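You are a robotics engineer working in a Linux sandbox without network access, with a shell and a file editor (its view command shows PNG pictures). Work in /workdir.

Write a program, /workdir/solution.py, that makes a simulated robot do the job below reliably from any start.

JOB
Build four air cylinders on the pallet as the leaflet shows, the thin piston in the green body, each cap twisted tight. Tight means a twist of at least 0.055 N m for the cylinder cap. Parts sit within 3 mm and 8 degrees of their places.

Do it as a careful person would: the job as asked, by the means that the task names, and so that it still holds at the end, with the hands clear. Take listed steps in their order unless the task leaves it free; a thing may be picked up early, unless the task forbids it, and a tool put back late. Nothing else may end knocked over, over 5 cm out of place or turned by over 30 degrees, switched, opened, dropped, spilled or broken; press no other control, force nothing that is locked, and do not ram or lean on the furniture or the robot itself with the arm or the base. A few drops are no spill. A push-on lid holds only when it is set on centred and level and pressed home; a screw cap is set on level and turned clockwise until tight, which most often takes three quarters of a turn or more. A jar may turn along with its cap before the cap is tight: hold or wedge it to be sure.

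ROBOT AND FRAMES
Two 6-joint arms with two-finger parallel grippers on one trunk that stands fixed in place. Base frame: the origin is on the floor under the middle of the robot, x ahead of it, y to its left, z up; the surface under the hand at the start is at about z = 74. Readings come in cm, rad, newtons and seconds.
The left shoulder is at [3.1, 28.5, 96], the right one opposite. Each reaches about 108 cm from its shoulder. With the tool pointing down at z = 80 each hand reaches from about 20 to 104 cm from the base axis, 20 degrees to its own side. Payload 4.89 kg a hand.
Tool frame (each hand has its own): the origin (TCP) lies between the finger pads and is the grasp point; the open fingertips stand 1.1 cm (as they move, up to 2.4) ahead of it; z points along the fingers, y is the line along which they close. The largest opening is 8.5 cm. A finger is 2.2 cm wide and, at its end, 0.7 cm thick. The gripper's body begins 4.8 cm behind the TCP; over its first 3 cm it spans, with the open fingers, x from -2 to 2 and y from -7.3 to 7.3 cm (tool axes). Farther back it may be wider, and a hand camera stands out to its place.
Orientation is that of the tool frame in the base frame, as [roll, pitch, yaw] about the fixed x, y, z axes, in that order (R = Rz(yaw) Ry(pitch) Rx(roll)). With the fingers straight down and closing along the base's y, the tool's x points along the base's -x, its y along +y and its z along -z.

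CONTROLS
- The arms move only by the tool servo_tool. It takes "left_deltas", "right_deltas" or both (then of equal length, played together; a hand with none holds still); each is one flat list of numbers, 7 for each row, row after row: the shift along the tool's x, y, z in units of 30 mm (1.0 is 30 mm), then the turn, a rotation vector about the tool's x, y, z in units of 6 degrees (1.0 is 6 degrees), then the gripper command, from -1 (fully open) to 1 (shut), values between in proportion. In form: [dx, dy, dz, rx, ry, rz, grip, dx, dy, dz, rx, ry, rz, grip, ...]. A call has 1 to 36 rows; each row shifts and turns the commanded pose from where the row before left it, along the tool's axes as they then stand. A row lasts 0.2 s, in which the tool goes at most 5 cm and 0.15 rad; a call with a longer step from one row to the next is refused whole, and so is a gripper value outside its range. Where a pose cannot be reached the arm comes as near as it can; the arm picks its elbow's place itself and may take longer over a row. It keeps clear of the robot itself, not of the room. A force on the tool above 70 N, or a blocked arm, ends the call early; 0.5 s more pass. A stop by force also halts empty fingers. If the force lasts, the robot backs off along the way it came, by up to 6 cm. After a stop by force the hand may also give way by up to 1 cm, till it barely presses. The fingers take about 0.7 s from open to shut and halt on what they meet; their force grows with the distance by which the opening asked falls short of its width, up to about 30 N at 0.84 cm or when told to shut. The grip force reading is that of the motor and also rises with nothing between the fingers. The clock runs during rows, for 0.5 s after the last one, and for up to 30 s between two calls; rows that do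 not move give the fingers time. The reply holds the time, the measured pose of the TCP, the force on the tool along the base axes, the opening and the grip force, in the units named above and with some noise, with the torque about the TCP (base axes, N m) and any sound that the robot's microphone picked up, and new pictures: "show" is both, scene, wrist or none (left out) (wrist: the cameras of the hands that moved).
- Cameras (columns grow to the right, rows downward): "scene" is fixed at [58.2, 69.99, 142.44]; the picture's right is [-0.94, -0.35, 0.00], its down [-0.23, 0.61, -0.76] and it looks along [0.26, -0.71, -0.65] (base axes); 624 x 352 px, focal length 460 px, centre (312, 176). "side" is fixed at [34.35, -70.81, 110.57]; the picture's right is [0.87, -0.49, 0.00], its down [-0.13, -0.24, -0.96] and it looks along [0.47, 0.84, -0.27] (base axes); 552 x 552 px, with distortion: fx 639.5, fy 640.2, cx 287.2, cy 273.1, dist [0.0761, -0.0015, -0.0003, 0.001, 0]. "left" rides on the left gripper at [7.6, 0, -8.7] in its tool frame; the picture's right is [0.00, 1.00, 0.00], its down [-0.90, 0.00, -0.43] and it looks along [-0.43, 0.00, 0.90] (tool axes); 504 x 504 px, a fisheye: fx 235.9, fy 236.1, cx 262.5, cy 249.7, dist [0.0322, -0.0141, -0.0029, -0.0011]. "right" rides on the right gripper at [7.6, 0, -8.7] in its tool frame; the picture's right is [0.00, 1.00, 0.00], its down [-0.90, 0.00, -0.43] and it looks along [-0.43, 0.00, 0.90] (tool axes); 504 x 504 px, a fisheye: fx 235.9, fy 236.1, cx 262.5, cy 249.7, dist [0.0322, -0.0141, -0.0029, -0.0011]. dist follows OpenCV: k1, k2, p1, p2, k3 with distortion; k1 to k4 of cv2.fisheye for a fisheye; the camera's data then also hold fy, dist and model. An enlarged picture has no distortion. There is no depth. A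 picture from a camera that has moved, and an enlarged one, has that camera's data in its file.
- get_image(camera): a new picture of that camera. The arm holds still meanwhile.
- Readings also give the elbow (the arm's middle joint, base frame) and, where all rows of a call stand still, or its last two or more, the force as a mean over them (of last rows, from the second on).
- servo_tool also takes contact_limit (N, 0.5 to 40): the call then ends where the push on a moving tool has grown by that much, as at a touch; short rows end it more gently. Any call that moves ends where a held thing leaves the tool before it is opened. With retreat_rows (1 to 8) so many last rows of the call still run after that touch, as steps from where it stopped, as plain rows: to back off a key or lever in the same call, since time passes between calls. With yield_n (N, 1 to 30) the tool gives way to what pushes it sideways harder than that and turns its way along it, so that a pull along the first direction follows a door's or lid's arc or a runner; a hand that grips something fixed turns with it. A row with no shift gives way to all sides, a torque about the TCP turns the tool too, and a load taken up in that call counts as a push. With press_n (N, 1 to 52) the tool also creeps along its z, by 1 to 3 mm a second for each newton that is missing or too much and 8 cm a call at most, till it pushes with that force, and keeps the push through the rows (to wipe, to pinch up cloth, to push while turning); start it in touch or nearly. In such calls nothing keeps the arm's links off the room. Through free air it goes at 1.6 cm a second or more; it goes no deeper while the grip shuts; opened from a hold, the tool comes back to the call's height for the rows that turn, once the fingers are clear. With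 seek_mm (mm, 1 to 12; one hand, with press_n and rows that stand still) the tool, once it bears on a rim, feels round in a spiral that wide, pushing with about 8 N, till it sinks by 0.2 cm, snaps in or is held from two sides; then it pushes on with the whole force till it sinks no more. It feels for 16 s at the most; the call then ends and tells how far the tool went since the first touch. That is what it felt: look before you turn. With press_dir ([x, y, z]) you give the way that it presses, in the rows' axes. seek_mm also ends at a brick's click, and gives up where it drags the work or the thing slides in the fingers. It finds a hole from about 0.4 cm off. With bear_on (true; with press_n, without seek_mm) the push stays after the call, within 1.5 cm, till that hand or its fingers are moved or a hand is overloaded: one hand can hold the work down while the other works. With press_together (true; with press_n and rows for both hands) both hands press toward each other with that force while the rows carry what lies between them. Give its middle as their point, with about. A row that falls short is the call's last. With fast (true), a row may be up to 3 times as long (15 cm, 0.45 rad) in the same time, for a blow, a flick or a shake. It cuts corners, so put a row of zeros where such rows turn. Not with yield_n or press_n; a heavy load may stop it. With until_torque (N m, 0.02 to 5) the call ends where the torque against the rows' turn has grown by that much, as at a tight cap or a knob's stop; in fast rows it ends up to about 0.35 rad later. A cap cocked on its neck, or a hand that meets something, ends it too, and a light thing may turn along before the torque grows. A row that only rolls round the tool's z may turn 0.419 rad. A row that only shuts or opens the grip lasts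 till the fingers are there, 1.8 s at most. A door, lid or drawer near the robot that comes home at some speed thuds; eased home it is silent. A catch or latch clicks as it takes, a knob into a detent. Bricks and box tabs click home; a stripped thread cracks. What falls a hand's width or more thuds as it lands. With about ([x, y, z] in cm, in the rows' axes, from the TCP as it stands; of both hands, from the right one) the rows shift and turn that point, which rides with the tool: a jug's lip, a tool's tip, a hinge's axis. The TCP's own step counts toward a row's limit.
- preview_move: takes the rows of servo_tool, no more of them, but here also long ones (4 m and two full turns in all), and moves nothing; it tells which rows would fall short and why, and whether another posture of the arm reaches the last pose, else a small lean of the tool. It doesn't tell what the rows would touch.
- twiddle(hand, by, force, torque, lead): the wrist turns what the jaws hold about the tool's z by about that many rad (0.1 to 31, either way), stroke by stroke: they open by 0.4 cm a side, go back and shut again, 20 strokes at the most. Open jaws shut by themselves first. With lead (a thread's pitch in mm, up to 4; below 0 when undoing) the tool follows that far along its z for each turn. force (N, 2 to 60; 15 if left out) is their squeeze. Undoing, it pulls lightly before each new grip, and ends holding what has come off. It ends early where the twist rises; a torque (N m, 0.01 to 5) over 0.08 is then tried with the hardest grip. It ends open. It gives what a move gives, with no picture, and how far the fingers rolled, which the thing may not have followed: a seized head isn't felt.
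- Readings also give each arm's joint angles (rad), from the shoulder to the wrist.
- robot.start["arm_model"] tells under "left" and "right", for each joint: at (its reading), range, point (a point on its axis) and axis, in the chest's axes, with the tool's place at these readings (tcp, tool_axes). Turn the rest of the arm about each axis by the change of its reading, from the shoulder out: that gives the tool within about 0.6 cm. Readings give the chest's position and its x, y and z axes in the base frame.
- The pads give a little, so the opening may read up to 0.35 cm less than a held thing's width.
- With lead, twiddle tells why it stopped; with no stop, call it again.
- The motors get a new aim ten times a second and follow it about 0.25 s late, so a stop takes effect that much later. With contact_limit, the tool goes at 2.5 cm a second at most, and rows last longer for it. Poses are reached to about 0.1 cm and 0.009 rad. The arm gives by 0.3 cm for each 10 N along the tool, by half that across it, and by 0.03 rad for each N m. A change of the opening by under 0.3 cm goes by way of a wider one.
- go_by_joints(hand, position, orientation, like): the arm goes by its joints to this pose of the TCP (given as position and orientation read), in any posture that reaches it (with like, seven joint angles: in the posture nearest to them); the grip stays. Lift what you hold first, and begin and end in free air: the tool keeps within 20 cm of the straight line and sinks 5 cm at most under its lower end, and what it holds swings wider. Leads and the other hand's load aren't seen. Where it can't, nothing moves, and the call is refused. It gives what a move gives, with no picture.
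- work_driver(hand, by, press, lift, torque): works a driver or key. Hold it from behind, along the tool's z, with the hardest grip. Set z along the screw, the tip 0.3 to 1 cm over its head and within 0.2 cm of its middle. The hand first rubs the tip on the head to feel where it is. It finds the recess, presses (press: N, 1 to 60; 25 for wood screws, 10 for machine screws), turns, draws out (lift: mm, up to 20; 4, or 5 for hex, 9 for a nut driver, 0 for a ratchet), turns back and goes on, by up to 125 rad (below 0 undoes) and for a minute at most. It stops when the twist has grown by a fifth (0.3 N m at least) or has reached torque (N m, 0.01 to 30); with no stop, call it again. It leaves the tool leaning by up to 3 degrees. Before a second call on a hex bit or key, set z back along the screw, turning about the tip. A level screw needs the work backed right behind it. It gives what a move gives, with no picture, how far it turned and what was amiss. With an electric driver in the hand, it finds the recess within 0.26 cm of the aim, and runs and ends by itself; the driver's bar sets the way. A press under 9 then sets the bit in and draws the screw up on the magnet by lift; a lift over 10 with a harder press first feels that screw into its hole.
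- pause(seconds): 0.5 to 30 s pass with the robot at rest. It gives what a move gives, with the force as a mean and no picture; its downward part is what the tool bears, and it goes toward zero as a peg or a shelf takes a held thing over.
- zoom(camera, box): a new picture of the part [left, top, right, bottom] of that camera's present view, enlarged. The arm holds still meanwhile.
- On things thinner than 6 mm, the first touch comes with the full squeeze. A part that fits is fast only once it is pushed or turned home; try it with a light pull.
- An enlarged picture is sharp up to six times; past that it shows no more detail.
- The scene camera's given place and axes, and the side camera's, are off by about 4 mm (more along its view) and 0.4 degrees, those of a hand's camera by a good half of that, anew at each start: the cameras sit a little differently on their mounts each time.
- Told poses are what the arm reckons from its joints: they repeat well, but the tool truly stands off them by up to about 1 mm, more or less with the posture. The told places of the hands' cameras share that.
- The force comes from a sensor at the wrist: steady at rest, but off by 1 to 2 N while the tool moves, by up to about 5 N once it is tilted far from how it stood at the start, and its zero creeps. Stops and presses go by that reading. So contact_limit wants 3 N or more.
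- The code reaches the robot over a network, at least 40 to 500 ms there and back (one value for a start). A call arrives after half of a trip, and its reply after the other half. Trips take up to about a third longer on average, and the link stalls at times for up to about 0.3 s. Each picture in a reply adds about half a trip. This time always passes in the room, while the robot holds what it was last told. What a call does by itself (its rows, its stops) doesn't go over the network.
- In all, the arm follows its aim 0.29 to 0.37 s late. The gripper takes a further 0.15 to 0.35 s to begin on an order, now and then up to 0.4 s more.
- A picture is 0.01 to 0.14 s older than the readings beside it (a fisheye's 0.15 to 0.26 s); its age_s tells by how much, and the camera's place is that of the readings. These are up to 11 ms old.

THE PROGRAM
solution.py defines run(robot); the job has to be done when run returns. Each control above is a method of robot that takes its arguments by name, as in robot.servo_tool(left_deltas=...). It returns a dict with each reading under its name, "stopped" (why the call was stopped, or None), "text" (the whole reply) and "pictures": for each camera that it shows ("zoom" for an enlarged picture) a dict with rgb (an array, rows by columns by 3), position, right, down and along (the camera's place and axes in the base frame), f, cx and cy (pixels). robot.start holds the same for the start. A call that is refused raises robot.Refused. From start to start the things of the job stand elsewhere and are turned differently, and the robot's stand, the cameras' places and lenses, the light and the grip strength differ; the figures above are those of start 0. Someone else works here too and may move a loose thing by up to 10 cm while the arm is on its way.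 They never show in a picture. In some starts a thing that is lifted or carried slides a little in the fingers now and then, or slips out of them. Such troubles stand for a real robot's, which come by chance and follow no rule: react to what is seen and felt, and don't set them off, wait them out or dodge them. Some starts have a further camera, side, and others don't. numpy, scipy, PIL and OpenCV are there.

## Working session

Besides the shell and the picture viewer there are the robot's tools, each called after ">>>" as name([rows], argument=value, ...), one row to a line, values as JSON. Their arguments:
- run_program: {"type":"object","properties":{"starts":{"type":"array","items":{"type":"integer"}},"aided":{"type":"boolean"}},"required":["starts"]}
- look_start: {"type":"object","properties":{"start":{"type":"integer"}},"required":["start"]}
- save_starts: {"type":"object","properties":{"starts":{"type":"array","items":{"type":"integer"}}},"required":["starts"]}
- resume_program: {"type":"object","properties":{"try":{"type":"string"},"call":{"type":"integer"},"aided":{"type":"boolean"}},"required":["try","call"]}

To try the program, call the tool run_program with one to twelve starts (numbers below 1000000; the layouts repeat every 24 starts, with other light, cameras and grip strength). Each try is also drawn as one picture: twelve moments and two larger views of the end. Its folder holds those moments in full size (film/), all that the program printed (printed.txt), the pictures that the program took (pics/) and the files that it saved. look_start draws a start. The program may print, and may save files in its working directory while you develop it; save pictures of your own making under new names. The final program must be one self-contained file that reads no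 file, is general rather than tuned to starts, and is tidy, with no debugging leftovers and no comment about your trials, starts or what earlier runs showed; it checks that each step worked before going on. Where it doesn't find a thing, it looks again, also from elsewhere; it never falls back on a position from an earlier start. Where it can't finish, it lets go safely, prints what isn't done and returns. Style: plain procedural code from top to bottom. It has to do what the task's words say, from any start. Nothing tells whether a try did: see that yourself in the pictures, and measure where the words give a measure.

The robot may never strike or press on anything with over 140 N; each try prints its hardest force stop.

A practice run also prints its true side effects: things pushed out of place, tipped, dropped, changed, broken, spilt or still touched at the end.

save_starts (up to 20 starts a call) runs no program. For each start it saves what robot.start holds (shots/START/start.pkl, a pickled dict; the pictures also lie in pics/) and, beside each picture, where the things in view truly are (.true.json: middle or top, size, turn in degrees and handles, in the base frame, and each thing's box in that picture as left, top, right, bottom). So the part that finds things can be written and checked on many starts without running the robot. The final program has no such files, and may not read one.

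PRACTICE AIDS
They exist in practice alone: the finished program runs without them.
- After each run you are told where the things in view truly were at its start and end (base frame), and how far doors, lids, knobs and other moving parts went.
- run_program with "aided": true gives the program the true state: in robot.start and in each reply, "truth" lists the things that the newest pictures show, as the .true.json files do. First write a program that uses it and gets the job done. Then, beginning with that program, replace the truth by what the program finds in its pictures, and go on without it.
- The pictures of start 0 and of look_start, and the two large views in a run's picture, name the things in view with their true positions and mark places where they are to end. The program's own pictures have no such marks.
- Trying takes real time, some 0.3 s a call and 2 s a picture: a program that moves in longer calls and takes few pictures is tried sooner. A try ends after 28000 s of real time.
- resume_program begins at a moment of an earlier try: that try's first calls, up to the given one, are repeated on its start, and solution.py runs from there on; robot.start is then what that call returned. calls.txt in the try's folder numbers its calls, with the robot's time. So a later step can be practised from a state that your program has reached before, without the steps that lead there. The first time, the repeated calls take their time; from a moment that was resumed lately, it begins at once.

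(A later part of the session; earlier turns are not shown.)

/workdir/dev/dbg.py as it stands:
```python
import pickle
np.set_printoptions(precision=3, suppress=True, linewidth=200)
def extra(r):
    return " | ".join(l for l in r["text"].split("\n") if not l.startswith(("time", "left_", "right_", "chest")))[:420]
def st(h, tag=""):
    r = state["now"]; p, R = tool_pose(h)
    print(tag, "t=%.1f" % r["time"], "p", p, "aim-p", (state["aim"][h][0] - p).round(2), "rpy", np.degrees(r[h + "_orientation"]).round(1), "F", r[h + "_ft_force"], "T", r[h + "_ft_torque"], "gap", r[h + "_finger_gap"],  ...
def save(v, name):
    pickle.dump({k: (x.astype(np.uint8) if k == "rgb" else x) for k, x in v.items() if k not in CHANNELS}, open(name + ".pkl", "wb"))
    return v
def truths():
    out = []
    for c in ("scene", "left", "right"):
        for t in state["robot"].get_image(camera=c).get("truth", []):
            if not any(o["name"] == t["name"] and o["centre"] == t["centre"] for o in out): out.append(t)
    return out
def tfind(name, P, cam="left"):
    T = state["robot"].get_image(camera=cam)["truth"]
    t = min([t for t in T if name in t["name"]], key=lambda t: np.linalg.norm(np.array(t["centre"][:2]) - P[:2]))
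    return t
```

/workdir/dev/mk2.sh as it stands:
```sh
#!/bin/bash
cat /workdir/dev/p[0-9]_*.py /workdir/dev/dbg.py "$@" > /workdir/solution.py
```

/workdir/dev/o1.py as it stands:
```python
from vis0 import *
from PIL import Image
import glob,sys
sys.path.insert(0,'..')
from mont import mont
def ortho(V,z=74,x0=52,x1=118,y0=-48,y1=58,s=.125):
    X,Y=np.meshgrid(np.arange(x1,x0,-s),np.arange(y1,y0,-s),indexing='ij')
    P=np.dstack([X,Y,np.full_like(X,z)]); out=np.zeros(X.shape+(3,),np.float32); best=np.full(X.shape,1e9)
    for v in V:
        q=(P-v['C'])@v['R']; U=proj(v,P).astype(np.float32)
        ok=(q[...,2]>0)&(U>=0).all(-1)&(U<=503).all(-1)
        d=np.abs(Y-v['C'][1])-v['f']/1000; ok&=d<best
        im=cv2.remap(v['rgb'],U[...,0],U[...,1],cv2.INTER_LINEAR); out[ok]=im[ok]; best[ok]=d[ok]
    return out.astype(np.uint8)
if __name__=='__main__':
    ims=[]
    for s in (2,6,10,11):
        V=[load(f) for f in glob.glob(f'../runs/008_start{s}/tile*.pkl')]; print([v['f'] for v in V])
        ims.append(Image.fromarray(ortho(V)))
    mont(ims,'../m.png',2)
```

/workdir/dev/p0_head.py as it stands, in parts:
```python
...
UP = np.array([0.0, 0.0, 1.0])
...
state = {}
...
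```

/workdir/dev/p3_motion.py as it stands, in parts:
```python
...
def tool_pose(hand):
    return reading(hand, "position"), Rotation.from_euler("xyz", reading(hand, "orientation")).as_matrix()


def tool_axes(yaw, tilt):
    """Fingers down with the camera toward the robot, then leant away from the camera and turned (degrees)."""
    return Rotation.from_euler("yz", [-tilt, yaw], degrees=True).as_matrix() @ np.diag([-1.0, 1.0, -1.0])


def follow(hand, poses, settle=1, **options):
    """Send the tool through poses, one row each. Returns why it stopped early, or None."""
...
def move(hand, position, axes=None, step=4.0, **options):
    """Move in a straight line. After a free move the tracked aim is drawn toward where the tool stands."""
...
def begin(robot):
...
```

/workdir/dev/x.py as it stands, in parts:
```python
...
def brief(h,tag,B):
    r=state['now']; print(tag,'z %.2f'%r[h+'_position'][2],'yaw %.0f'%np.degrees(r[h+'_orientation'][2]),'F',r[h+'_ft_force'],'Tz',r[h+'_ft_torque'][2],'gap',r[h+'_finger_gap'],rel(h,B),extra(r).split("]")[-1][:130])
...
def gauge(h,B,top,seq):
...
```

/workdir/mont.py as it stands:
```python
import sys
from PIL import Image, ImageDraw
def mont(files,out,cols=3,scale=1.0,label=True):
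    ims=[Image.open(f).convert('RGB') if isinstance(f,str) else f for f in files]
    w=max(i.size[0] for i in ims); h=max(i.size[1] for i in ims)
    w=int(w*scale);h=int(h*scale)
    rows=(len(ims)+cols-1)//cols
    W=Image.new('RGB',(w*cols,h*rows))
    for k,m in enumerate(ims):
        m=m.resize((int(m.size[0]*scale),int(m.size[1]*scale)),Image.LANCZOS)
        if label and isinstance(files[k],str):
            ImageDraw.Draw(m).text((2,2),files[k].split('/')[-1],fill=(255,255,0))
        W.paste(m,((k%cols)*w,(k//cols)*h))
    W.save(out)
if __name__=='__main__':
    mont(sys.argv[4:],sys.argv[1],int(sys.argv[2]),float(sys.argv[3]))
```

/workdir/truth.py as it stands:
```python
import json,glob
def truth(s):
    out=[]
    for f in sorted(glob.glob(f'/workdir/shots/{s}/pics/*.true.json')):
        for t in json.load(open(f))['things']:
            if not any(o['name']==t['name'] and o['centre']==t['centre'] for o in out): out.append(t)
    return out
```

>>> resume_program(try="013_start2", call=159, aided=true)

```text
start 2: the program ran to its end; ended at 353 s after 156 calls; force stops 0; side effects: ac cap0 is still touched; ac body2 is still touched; picture: runs/015_start2/film.png
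truly, at the start (base frame, cm): assembly pallet middle [80.6, 13.6, 76.0], turned 3.0 degrees; wide-bore cylinder body middle [69.5, 33.7, 75.2], turned 104.0 degrees; wide piston middle [83.9, 32.2, 75.0], turned 144.0 degrees; coil spring middle [64.4, 4.6, 74.7], turned -112.0 degrees; narrow-bore cylinder body middle [78.3, 32.1, 75.1], turned -61.0 degrees; thin piston middle [71.0, 22.1, 75.0], turned -83.0 degrees; coil spring middle [70.0, 12.6, 74.7], turned -34.0 degrees; wide-bore cylinder body middle [65.3, 22.0, 75.2], turned -36.0 degrees; wide piston middle [78.3, 41.2, 75.0], turned 141.0 degrees; coil spring middle [69.8, 1.5, 74.7], turned -129.0 degrees; wide-bore cylinder body middle [63.3, 35.5, 75.2], turned -82.0 degrees; wide piston middle [67.4, 8.3, 75.0], turned 108.0 degrees; coil spring middle [62.3, 14.9, 74.7], turned 66.0 degrees; cylinder cap middle [67.9, -4.4, 74.4], turned -3.0 degrees; cylinder cap middle [85.1, -7.2, 74.4], turned 101.0 degrees; cylinder cap middle [75.6, -4.1, 74.4], turned -94.0 degrees
truly, at the end (base frame, cm): assembly pallet middle [80.7, 13.6, 76.0], turned 3.0 degrees; wide-bore cylinder body middle [69.5, 33.7, 75.2], turned 104.0 degrees; wide piston middle [83.9, 32.2, 75.0], turned 144.0 degrees; coil spring middle [64.4, 4.6, 74.7], turned -112.0 degrees; narrow-bore cylinder body middle [78.3, 32.1, 75.1], turned -61.0 degrees; thin piston middle [71.0, 22.1, 75.0], turned -83.0 degrees; coil spring middle [70.0, 12.6, 74.7], turned -34.0 degrees; wide-bore cylinder body middle [72.0, 0.0, 93.3], turned 144.0 degrees; wide piston middle [78.3, 41.2, 75.0], turned 141.0 degrees; wide-bore cylinder body middle [63.3, 35.5, 75.2], turned -82.0 degrees; wide piston middle [72.0, 0.0, 93.4], turned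 -49.0 degrees; coil spring middle [62.3, 14.9, 74.7], turned 66.0 degrees; cylinder cap middle [72.0, 0.0, 94.6], turned 163.0 degrees; cylinder cap middle [85.1, -7.2, 74.4], turned 101.0 degrees; cylinder cap middle [75.6, -4.1, 74.4], turned -94.0 degrees; cylinder cap middle [69.2, -12.0, 74.4], turned -21.0 degrees
start z 82.70 yaw 131 F [-6.1, 3.5, 40.2] Tz 0.08 gap 2.46 body [84.4, 8.0, 78.6] -138 cap [84.4, 8.0, 79.9] -118 tilt 0 rel 20 taken
carried z 96.99 yaw 90 F [0.2, -0.6, -0.2] Tz -0.01 gap 3.94 body [72.0, 0.0, 93.3] 162 cap [72.0, 0.0, 94.6] -167 tilt 0 rel 31 
None
None
None
holder t=191.6 p [70.89 -0.81 92.81] aim-p [-0.03  0.05  0.03] rpy [ 179.4   80.1 -145.7] F [-0.2, -1.9, 0.3] T [-0.12, 0.09, -0.18] gap 3.98 gf 29.6 
left t=191.6 p [71.97  0.07 96.99] aim-p [ 0.03 -0.06  0.01] rpy [179.9  -0.3  90.3] F [-1.0, 1.9, -0.3] T [0.13, 0.03, 0.0] gap 3.94 gf 28.8 
zero [np.float64(0.0), np.float64(0.0), np.float64(0.0)]
0.7 -89.2:-0.02/-0.05 -88.7:-0.04/-0.08 -87.9:-0.05/0.01 -87.4:-0.03/-0.03 -86.3:-0.03/0.09 -85.9:-0.01/0.05 -84.9:-0.04/-0.02 -84.5:-0.05/-0.03 -83.6:-0.02/0.01 -83.1:-0.02/0.00 -82.1:-0.03/0.01 -81.6:-0.01/0.01 -81.1:-0.01/-0.07 -80.1:-0.03/-0.06
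    body [72.0, 0.0, 93.3] 162 cap [72.0, 0.0, 94.6] -158 tilt 0 rel 40
2 -78.2:-0.02/-0.05 -76.1:0.01/0.00 -74.0:-0.01/0.01 -72.1:-0.02/-0.04 -70.0:0.00/-0.02 -68.1:-0.01/-0.07
    body [72.0, 0.0, 93.3] 162 cap [72.0, 0.0, 94.6] -146 tilt 0 rel 52
-2 -70.2:-0.01/0.08 -71.9:-0.01/0.00 -74.0:-0.01/-0.08 -76.0:0.01/-0.05 -78.1:0.00/-0.01 -80.0:0.02/-0.04
    body [72.0, 0.0, 93.3] 162 cap [72.0, 0.0, 94.6] -157 tilt 0 rel 41
-0.7 -80.5:0.01/0.03 -81.4:0.00/-0.04 -81.9:0.01/-0.01 -82.9:0.02/-0.02 -83.3:0.03/-0.02 -84.3:0.02/-0.06 -84.8:0.02/-0.04 -85.8:0.02/-0.03 -86.3:0.03/0.01 -86.7:0.03/0.01 -87.7:0.02/-0.05 -88.5:0.04/0.02 -88.9:0.03/-0.04 -90.0:0.03/-0.03
    body [72.0, 0.0, 93.3] 162 cap [72.0, 0.0, 94.6] -167 tilt 0 rel 31
-1 -91.1:0.02/-0.10 -91.9:0.03/-0.05 -92.8:0.04/-0.09 -93.7:0.04/-0.06 -94.8:0.03/-0.05 -95.7:0.05/-0.06 -96.6:0.04/-0.09 -97.6:0.05/-0.09 -98.9:0.02/0.05 -99.8:0.04/-0.01 -100.8:0.04/0.01 -101.6:0.10/-0.04
    body [72.0, 0.0, 93.3] 162 cap [72.0, 0.0, 94.6] -179 tilt 0 rel 19
-2 -103.1:0.44/-0.40 -105.6:0.49/-0.43 -107.9:0.50/-0.45 -110.0:0.41/-0.36 -112.2:0.39/-0.30 -114.1:0.33/-0.18 -115.9:0.39/-0.33 -117.7:0.42/-0.43 -119.9:0.46/-0.45 -121.8:0.49/-0.42
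    body [72.0, 0.0, 93.3] 144 cap [72.0, 0.0, 94.6] 163 tilt 0 rel 19
```

```bash
cd /workdir/dev
cat > e11.py <<'E'
def run(robot):
    begin(robot); h='left'; state['grip'][h]=1-2*2.3/8.5; B=np.array([84.35,8.04,77.41]); brief(h,'start',B)
    g=tool_pose(h)[0]+UP*3
    while move(h,g,step=.3): print('again')
    state['aim'][h]=tool_pose(h); st(h,'lifted')
    gauge(h,B,80.35,[(.35,26),(-.35,30),(-1,2),(.35,26),(2,12),(-1,36)])
E
./mk2.sh x.py e11.py
```

```text
(no output)
```

>>> resume_program(try="013_start2", call=159, aided=true)

```text
start 2: the program ran to its end; ended at 533 s after 297 calls; force stops 0; side effects: ac cap0 is still touched; ac body2 is still touched; picture: runs/016_start2/film.png
truly, at the start (base frame, cm): assembly pallet middle [80.6, 13.6, 76.0], turned 3.0 degrees; wide-bore cylinder body middle [69.5, 33.7, 75.2], turned 104.0 degrees; wide piston middle [83.9, 32.2, 75.0], turned 144.0 degrees; coil spring middle [64.4, 4.6, 74.7], turned -112.0 degrees; narrow-bore cylinder body middle [78.3, 32.1, 75.1], turned -61.0 degrees; thin piston middle [71.0, 22.1, 75.0], turned -83.0 degrees; coil spring middle [70.0, 12.6, 74.7], turned -34.0 degrees; wide-bore cylinder body middle [65.3, 22.0, 75.2], turned -36.0 degrees; wide piston middle [78.3, 41.2, 75.0], turned 141.0 degrees; coil spring middle [69.8, 1.5, 74.7], turned -129.0 degrees; wide-bore cylinder body middle [63.3, 35.5, 75.2], turned -82.0 degrees; wide piston middle [67.4, 8.3, 75.0], turned 108.0 degrees; coil spring middle [62.3, 14.9, 74.7], turned 66.0 degrees; cylinder cap middle [67.9, -4.4, 74.4], turned -3.0 degrees; cylinder cap middle [85.1, -7.2, 74.4], turned 101.0 degrees; cylinder cap middle [75.6, -4.1, 74.4], turned -94.0 degrees
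truly, at the end (base frame, cm): assembly pallet middle [80.7, 13.6, 76.0], turned 3.0 degrees; wide-bore cylinder body middle [69.5, 33.7, 75.2], turned 104.0 degrees; wide piston middle [83.9, 32.2, 75.0], turned 144.0 degrees; coil spring middle [64.4, 4.6, 74.7], turned -112.0 degrees; narrow-bore cylinder body middle [78.3, 32.1, 75.1], turned -61.0 degrees; thin piston middle [71.0, 22.1, 75.0], turned -83.0 degrees; coil spring middle [70.0, 12.6, 74.7], turned -34.0 degrees; wide-bore cylinder body middle [72.0, 0.0, 93.4], turned 125.0 degrees; wide piston middle [78.3, 41.2, 75.0], turned 141.0 degrees; wide-bore cylinder body middle [63.3, 35.5, 75.2], turned -82.0 degrees; wide piston middle [72.1, 0.0, 93.5], turned -67.0 degrees; coil spring middle [62.3, 14.9, 74.7], turned 66.0 degrees; cylinder cap middle [72.1, 0.0, 94.7], turned 144.0 degrees; cylinder cap middle [85.1, -7.2, 74.4], turned 101.0 degrees; cylinder cap middle [75.6, -4.1, 74.4], turned -94.0 degrees; cylinder cap middle [69.2, -12.0, 74.4], turned -21.0 degrees
-0.04/-0.02 -86.0:-0.06/-0.01 -85.5:-0.04/0.06 -85.1:-0.04/0.06 -85.1:-0.04/0.08 -84.7:-0.06/0.06 -84.2:-0.05/0.05 -83.8:-0.05/0.00 -83.4:-0.04/0.03 -83.4:-0.05/0.05 -82.9:-0.06/0.00 -82.5:-0.06/0.01 -82.1:-0.05/0.07 -81.7:-0.03/0.08 -81.2:-0.05/0.13 -80.8:-0.05/0.10
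    body [72.0, 0.0, 93.4] 132 cap [72.0, 0.0, 94.7] 160 tilt 1 rel 28
-0.35 -81.2:0.03/-0.02 -81.7:0.01/-0.05 -81.7:0.02/-0.04 -82.2:0.01/-0.02 -82.6:0.04/-0.07 -83.0:0.05/-0.03 -83.0:0.05/0.01 -83.9:0.05/-0.03 -83.9:0.04/-0.02 -84.3:0.05/-0.03 -84.7:0.04/-0.06 -85.1:0.04/-0.05 -85.1:0.04/-0.11 -85.6:0.04/-0.10 -86.0:0.03/-0.09 -86.4:0.04/-0.09 -86.8:0.04/-0.04 -87.3:0.05/-0.10 -87.7:0.04/-0.10 -87.7:0.05/-0.08 -88.1:0.04/-0.03 -88.5:0.04/0.02 -89.0:0.04/-0.05 -89.0:0.03/-0.07 -89.3:0.06/-0.03 -89.6:0.22/-0.16 -89.6:0.21/-0.13 -90.0:0.34/-0.31 -90.3:0.45/-0.35 -91.0:0.50/-0.47
    body [72.0, 0.0, 93.4] 130 cap [72.1, 0.0, 94.6] 149 tilt 1 rel 19
-1 -92.1:0.55/-0.54 -93.2:0.54/-0.59
    body [72.0, 0.0, 93.4] 128 cap [72.1, 0.0, 94.6] 147 tilt 0 rel 19
0.35 -93.2:0.53/-0.55 -93.0:0.43/-0.35 -92.8:0.36/-0.37 -92.4:0.22/-0.13 -92.4:0.22/-0.14 -92.2:0.10/-0.19 -91.8:-0.02/0.03 -91.8:-0.01/0.03 -91.4:-0.06/0.09 -91.0:-0.04/-0.02 -90.5:-0.05/0.00 -90.5:-0.05/-0.02 -90.0:-0.05/0.11 -89.7:-0.05/0.13 -89.3:-0.05/0.08 -88.8:-0.06/0.12 -88.4:-0.05/0.08 -88.4:-0.05/0.09 -87.6:-0.04/0.04 -87.6:-0.04/0.04 -87.2:-0.04/0.04 -86.7:-0.04/0.05 -86.3:-0.07/0.09 -86.3:-0.06/0.08 -85.8:-0.04/0.10 -85.4:-0.06/0.03
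    body [72.0, 0.0, 93.4] 129 cap [72.0, 0.0, 94.7] 155 tilt 0 rel 26
2 -83.3:-0.05/0.01 -81.4:-0.04/0.05 -79.3:-0.05/0.09 -77.4:-0.05/0.11 -75.3:-0.04/0.09 -73.4:-0.04/0.16 -71.4:-0.04/0.15 -69.3:-0.02/0.11 -67.2:-0.02/0.02 -65.4:-0.02/0.12 -63.2:-0.02/0.02 -61.1:-0.02/0.07
    body [72.0, 0.0, 93.4] 129 cap [72.1, 0.0, 94.7] 179 tilt 1 rel 50
-1 -62.1:0.00/0.10 -63.1:0.00/-0.05 -64.1:0.00/-0.04 -65.1:0.01/0.04 -66.1:-0.01/0.00 -67.2:0.01/-0.01 -68.2:0.01/-0.02 -69.2:0.00/0.01 -70.3:0.01/0.00 -71.2:0.02/0.06 -72.2:0.02/0.06 -73.2:0.01/0.05 -74.2:0.02/0.03 -75.2:0.03/-0.01 -76.2:0.02/0.01 -77.1:0.01/-0.05 -78.1:0.03/-0.02 -79.0:0.03/-0.10 -80.3:0.04/0.00 -81.2:0.04/-0.03 -82.1:0.03/0.01 -83.1:0.04/0.02 -84.0:-0.01/0.07 -84.9:0.04/-0.08 -85.9:0.03/0.01 -87.1:0.03/0.07 -88.0:0.04/-0.04 -88.9:0.04/0.00 -89.9:0.04/-0.01 -91.2:0.13/-0.12 -91.3:0.16/-0.08 -92.1:0.48/-0.45 -93.3:0.56/-0.46 -94.4:0.50/-0.45 -95.1:0.49/-0.43 -96.3:0.44/-0.44
    body [72.0, 0.0, 93.4] 125 cap [72.1, 0.0, 94.7] 144 tilt 1 rel 19
```

```bash
cd /workdir/dev
cat > e12.py <<'E'
def run(robot):
    begin(robot); h='left'; state['grip'][h]=.29; B=np.array([84.25,8.04,77.41]); p0=tool_pose(h)[0]
    for yaw in (63,33,93,48,18):
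        move(h,[84.19,8.04,83.5]); move(h,[84.19,8.04,83.5],tool_axes(yaw,0)); state['aim'][h]=tool_pose(h)
        move(h,[84.20,8.04,82.9],step=.3); move(h,[84.20,8.04,82],step=.1,contact_limit=4); brief(h,'touch',B)
        follow(h,[state['aim'][h]]*6,press_n=8); brief(h,'pressed',B)
        g=tool_pose(h)[0]+UP*1.5; print(move(h,g,step=.2)); state['aim'][h]=tool_pose(h); brief(h,'lifted',B)
E
./mk2.sh x.py e12.py; cd ..; python3 - <<'E'
from truth import truth
import numpy as np
for s in range(12):
    T=truth(s); pal=[t for t in T if 'pallet' in t['name']][0]; c=np.array(pal['centre'][:2]); a=np.radians(pal['yaw']); R=np.array([[np.cos(a),-np.sin(a)],[np.sin(a),np.cos(a)]])
    if abs(a)>1.6: R=-R
    d=lambda p:'%.0f/%.0f'%(np.hypot(p[0]-6,p[1]-42),np.hypot(p[0]-6,p[1]+42))
    print(s,'pallet',c,pal['yaw'],'pockets',[d(c+R@[x*3.3,y*5.8]) for x,y in ((1,1),(1,-1),(-1,1),(-1,-1))])
    print('    ',[(t['name'].split()[-1][:4],*np.round(t['centre'][:2]).astype(int).tolist(),d(t['centre'])) for t in T if t is not pal and (t['centre'][0]>c[0]+4 or t['centre'][1]>39 or t['centre'][1]<-22)])
E
```

```text
0 pallet [86.1  4.3] -3.0 pockets ['90/98', '94/92', '83/93', '88/87']
     [('pist', 99, 27, '94/116'), ('spri', 91, 18, '88/104')]
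1 pallet [85.7 10.6] -3.0 pockets ['87/102', '91/95', '81/97', '85/89']
     [('body', 94, 34, '88/116'), ('spri', 92, -10, '100/91')]
2 pallet [80.6 13.6] 3.0 pockets ['81/99', '85/93', '75/94', '79/87']
     [('pist', 78, 41, '72/110'), ('cap', 85, -7, '93/86')]
3 pallet [84.3  6.5] -1.0 pockets ['87/98', '91/92', '81/93', '86/86']
     [('body', 96, 31, '90/116'), ('cap', 89, -20, '104/86')]
4 pallet [88.4 10.4] -172.0 pockets ['89/103', '94/98', '83/97', '88/92']
     [('spri', 95, -17, '106/92'), ('cap', 70, -25, '92/66'), ('cap', 92, -27, '110/87')]
5 pallet [80.9  2.9] 5.0 pockets ['84/93', '90/88', '79/87', '85/82']
     [('spri', 68, -23, '90/65'), ('cap', 97, -24, '112/93')]
6 pallet [84.3 17.1] -4.0 pockets ['84/104', '87/97', '78/100', '81/92']
     [('body', 84, 43, '79/116'), ('spri', 91, -12, '100/90'), ('pist', 102, 34, '96/123'), ('body', 73, 45, '67/110')]
7 pallet [88.5  8. ] 0.0 pockets ['90/102', '95/97', '84/97', '89/91']
     [('spri', 93, -16, '104/90')]
8 pallet [83.5 -2. ] 0.0 pockets ['89/93', '95/88', '83/87', '89/82']
     [('body', 94, 23, '90/110'), ('spri', 69, -31, '96/64'), ('body', 90, 15, '88/102'), ('spri', 75, -24, '96/71'), ('cap', 81, -23, '99/77')]
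9 pallet [86.1 15.1] 1.0 pockets ['86/104', '90/98', '80/99', '84/92']
     [('body', 91, 38, '85/117'), ('body', 79, 40, '73/110')]
10 pallet [91.4  9. ] 179.0 pockets ['93/105', '97/99', '87/100', '91/94']
     [('spri', 103, -22, '117/99'), ('body', 104, 30, '98/121'), ('spri', 76, -22, '95/73')]
11 pallet [90.7  4.2] -2.0 pockets ['94/102', '98/97', '88/97', '92/91']
     [('body', 95, 30, '90/114'), ('spri', 90, -29, '110/85'), ('spri', 78, -24, '98/74'), ('cap', 87, -23, '104/83')]
```

>>> resume_program(try="011_start2", call=102, aided=true)

```text
start 2: the program ran to its end; ended at 170 s after 47 calls; force stops 0; side effects: ac cap0 is still touched; picture: runs/017_start2/film.png
truly, at the start (base frame, cm): assembly pallet middle [80.6, 13.6, 76.0], turned 3.0 degrees; wide-bore cylinder body middle [69.5, 33.7, 75.2], turned 104.0 degrees; wide piston middle [83.9, 32.2, 75.0], turned 144.0 degrees; coil spring middle [64.4, 4.6, 74.7], turned -112.0 degrees; narrow-bore cylinder body middle [78.3, 32.1, 75.1], turned -61.0 degrees; thin piston middle [71.0, 22.1, 75.0], turned -83.0 degrees; coil spring middle [70.0, 12.6, 74.7], turned -34.0 degrees; wide-bore cylinder body middle [65.3, 22.0, 75.2], turned -36.0 degrees; wide piston middle [78.3, 41.2, 75.0], turned 141.0 degrees; coil spring middle [69.8, 1.5, 74.7], turned -129.0 degrees; wide-bore cylinder body middle [63.3, 35.5, 75.2], turned -82.0 degrees; wide piston middle [67.4, 8.3, 75.0], turned 108.0 degrees; coil spring middle [62.3, 14.9, 74.7], turned 66.0 degrees; cylinder cap middle [67.9, -4.4, 74.4], turned -3.0 degrees; cylinder cap middle [85.1, -7.2, 74.4], turned 101.0 degrees; cylinder cap middle [75.6, -4.1, 74.4], turned -94.0 degrees
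truly, at the end (base frame, cm): assembly pallet middle [80.5, 13.6, 76.0], turned 2.0 degrees; wide-bore cylinder body middle [69.5, 33.7, 75.2], turned 104.0 degrees; wide piston middle [83.9, 32.2, 75.0], turned 144.0 degrees; coil spring middle [64.4, 4.6, 74.7], turned -112.0 degrees; narrow-bore cylinder body middle [78.3, 32.1, 75.1], turned -61.0 degrees; thin piston middle [71.0, 22.1, 75.0], turned -83.0 degrees; coil spring middle [70.0, 12.6, 74.7], turned -34.0 degrees; wide-bore cylinder body middle [84.0, 8.0, 80.0], turned -107.0 degrees; wide piston middle [78.3, 41.2, 75.0], turned 141.0 degrees; coil spring middle [84.0, 8.0, 80.2], turned -172.0 degrees; wide-bore cylinder body middle [63.3, 35.5, 75.2], turned -82.0 degrees; wide piston middle [84.0, 8.0, 80.1], turned 61.0 degrees; coil spring middle [62.3, 14.9, 74.7], turned 66.0 degrees; cylinder cap middle [84.2, 8.0, 81.3], turned 15.0 degrees; cylinder cap middle [85.1, -7.2, 74.4], turned 101.0 degrees; cylinder cap middle [75.6, -4.1, 74.4], turned -94.0 degrees
59 cap [84.2, 8.1, 80.0] 60 tilt 0 rel 119  | stopped in row 9 (left hand): the force on the tool changed by as much as was asked; the commanded pose now lies on the row's l
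pressed z 82.29 yaw -117 F [-2.2, -0.6, 9.1] Tz 0.0 gap 4.02 body [84.2, 8.1, 78.7] -59 cap [84.2, 8.1, 80.0] 60 tilt 0 rel 119 
None
lifted z 83.32 yaw -117 F [0.4, -0.2, -0.6] Tz -0.01 gap 4.02 body [84.1, 8.1, 79.7] -59 cap [84.1, 8.1, 81.0] 60 tilt 0 rel 119 
touch z 82.33 yaw -147 F [-0.1, -0.4, 0.8] Tz 0.01 gap 4.02 body [84.2, 8.0, 78.7] -89 cap [84.2, 8.0, 80.0] 31 tilt 0 rel 0  | stopped in row 11 (left hand): the force on the tool changed by as much as was asked; the commanded pose now lies on the row's 
pressed z 82.31 yaw -147 F [-1.3, 0.7, 8.8] Tz 0.0 gap 4.02 body [84.3, 8.0, 78.7] -89 cap [84.3, 8.0, 80.0] 31 tilt 0 rel 0 
None
lifted z 83.34 yaw -147 F [-0.5, -0.2, -0.9] Tz -0.01 gap 4.02 body [84.3, 8.0, 79.7] -89 cap [84.3, 8.0, 81.0] 31 tilt 0 rel 0 
touch z 82.32 yaw -87 F [0.4, -0.1, 0.7] Tz 0.0 gap 4.02 body [84.2, 8.1, 78.7] -30 cap [84.2, 8.1, 80.0] 90 tilt 0 rel 0  | stopped in row 10 (left hand): the force on the tool changed by as much as was asked; the commanded pose now lies on the row's 
pressed z 82.30 yaw -87 F [-1.4, 0.3, 7.3] Tz 0.0 gap 4.02 body [84.3, 8.1, 78.7] -30 cap [84.3, 8.1, 80.0] 90 tilt 0 rel 0 
None
lifted z 83.37 yaw -87 F [0.0, 0.2, -1.0] Tz -0.02 gap 4.02 body [84.2, 8.1, 79.7] -30 cap [84.2, 8.1, 81.0] 90 tilt 0 rel 0 
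touch z 82.89 yaw -132 F [0.5, -0.5, 0.6] Tz -0.01 gap 4.02 body [84.1, 8.0, 79.3] -75 cap [84.2, 8.1, 80.6] 45 tilt 2 rel 0  | stopped in row 4 (left hand): the force on the tool changed by as much as was asked; the commanded pose now lies on the row's l
pressed z 82.77 yaw -132 F [2.3, 1.8, 8.1] Tz -0.02 gap 4.02 body [84.2, 8.0, 79.1] -75 cap [84.3, 8.2, 80.4] 45 tilt 7 rel 0 
None
lifted z 83.77 yaw -132 F [0.0, -0.2, -0.1] Tz -0.02 gap 4.02 body [84.0, 7.9, 80.2] -76 cap [84.1, 8.0, 81.5] 45 tilt 7 rel 1 
touch z 82.79 yaw -162 F [0.2, -0.4, 0.3] Tz -0.02 gap 4.02 body [84.1, 8.0, 79.2] -107 cap [84.2, 8.0, 80.5] 15 tilt 8 rel 2  | stopped in row 5 (left hand): the force on the tool changed by as much as was asked; the commanded pose now lies on the row's l
pressed z 82.57 yaw -162 F [1.6, 1.4, 8.9] Tz -0.01 gap 4.02 body [84.2, 8.0, 79.0] -107 cap [84.4, 8.0, 80.3] 15 tilt 10 rel 2 
None
lifted z 83.61 yaw -162 F [-0.2, -0.1, -1.0] Tz -0.02 gap 4.02 body [84.0, 8.0, 80.0] -107 cap [84.2, 8.0, 81.3] 15 tilt 9 rel 2
```

```bash
cd /workdir/dev
cat e4.py | head -24; python3 o1.py; python3 -c "
from PIL import Image
print(Image.open('../m.png').size)"
```

```text
def aim(h,campos,yaw=0,tilt=0):
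    R=ori(yaw,tilt); move(h,np.array(campos)-R@CAMP,R); servo(h,[[0]*6+[S["grip"][h]]])
def tile(h,x,y,name):
    U=np.array([fish(h,[x+a,y+b,75]) for a in (-13,13) for b in (-14,14)])
    c=(U.min(0)+U.max(0))/2; half=(U.max(0)-U.min(0)).max()/2
    r=S["robot"].zoom(camera=h,box=[int(v) for v in np.clip([c[0]-half,c[1]-half,c[0]+half,c[1]+half],0,504)])
    pickle.dump((r["pictures"]["zoom"],{k:v for k,v in S["last"].items() if k!="pictures"}),open(name+".pkl","wb"))
def run(robot):
    begin(robot)
    for h in ("left","right"): S["cam"][h]=robot.start["pictures"][h]
    move("right",[55,-35,108],ori())
    for h,ys in (("left",(35,8)),("right",(-19,))):
        for y in ys:
            aim(h,[76,y,114],0,5); snap(h,name="wide_%d"%y)
            for x in (70,94): tile(h,x,y,"tile_%d_%d"%(x,y))
        if h=="left": move(h,[55,35,108],ori())
    move("right",[55,-35,108],ori())
    for h in ("left","right"):
        aim(h,[58,5,104]); 
        T=robot.get_image(camera=h)["truth"]
        for g in (8.5,5,2):
            grip(h,g); note(robot.pause(seconds=0.5)); p,R=pose(h)
            snap(h,p+R@[0,0,0],{8.5:115,5:80,2:50}[g],"fing_%s_%d"%(h,g))
        grip(h,8.5)
[632.7, 632.2, 627.6, 344.7, 341.5, 344.7]
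[632.7, 632.7, 632.2, 343.8, 344.7, 344.7]
[631.8, 631.4, 632.2, 341.5, 346.8, 341.5]
[631.4, 632.2, 632.7, 345.9, 345.0, 343.6]
(1696, 1056)
```

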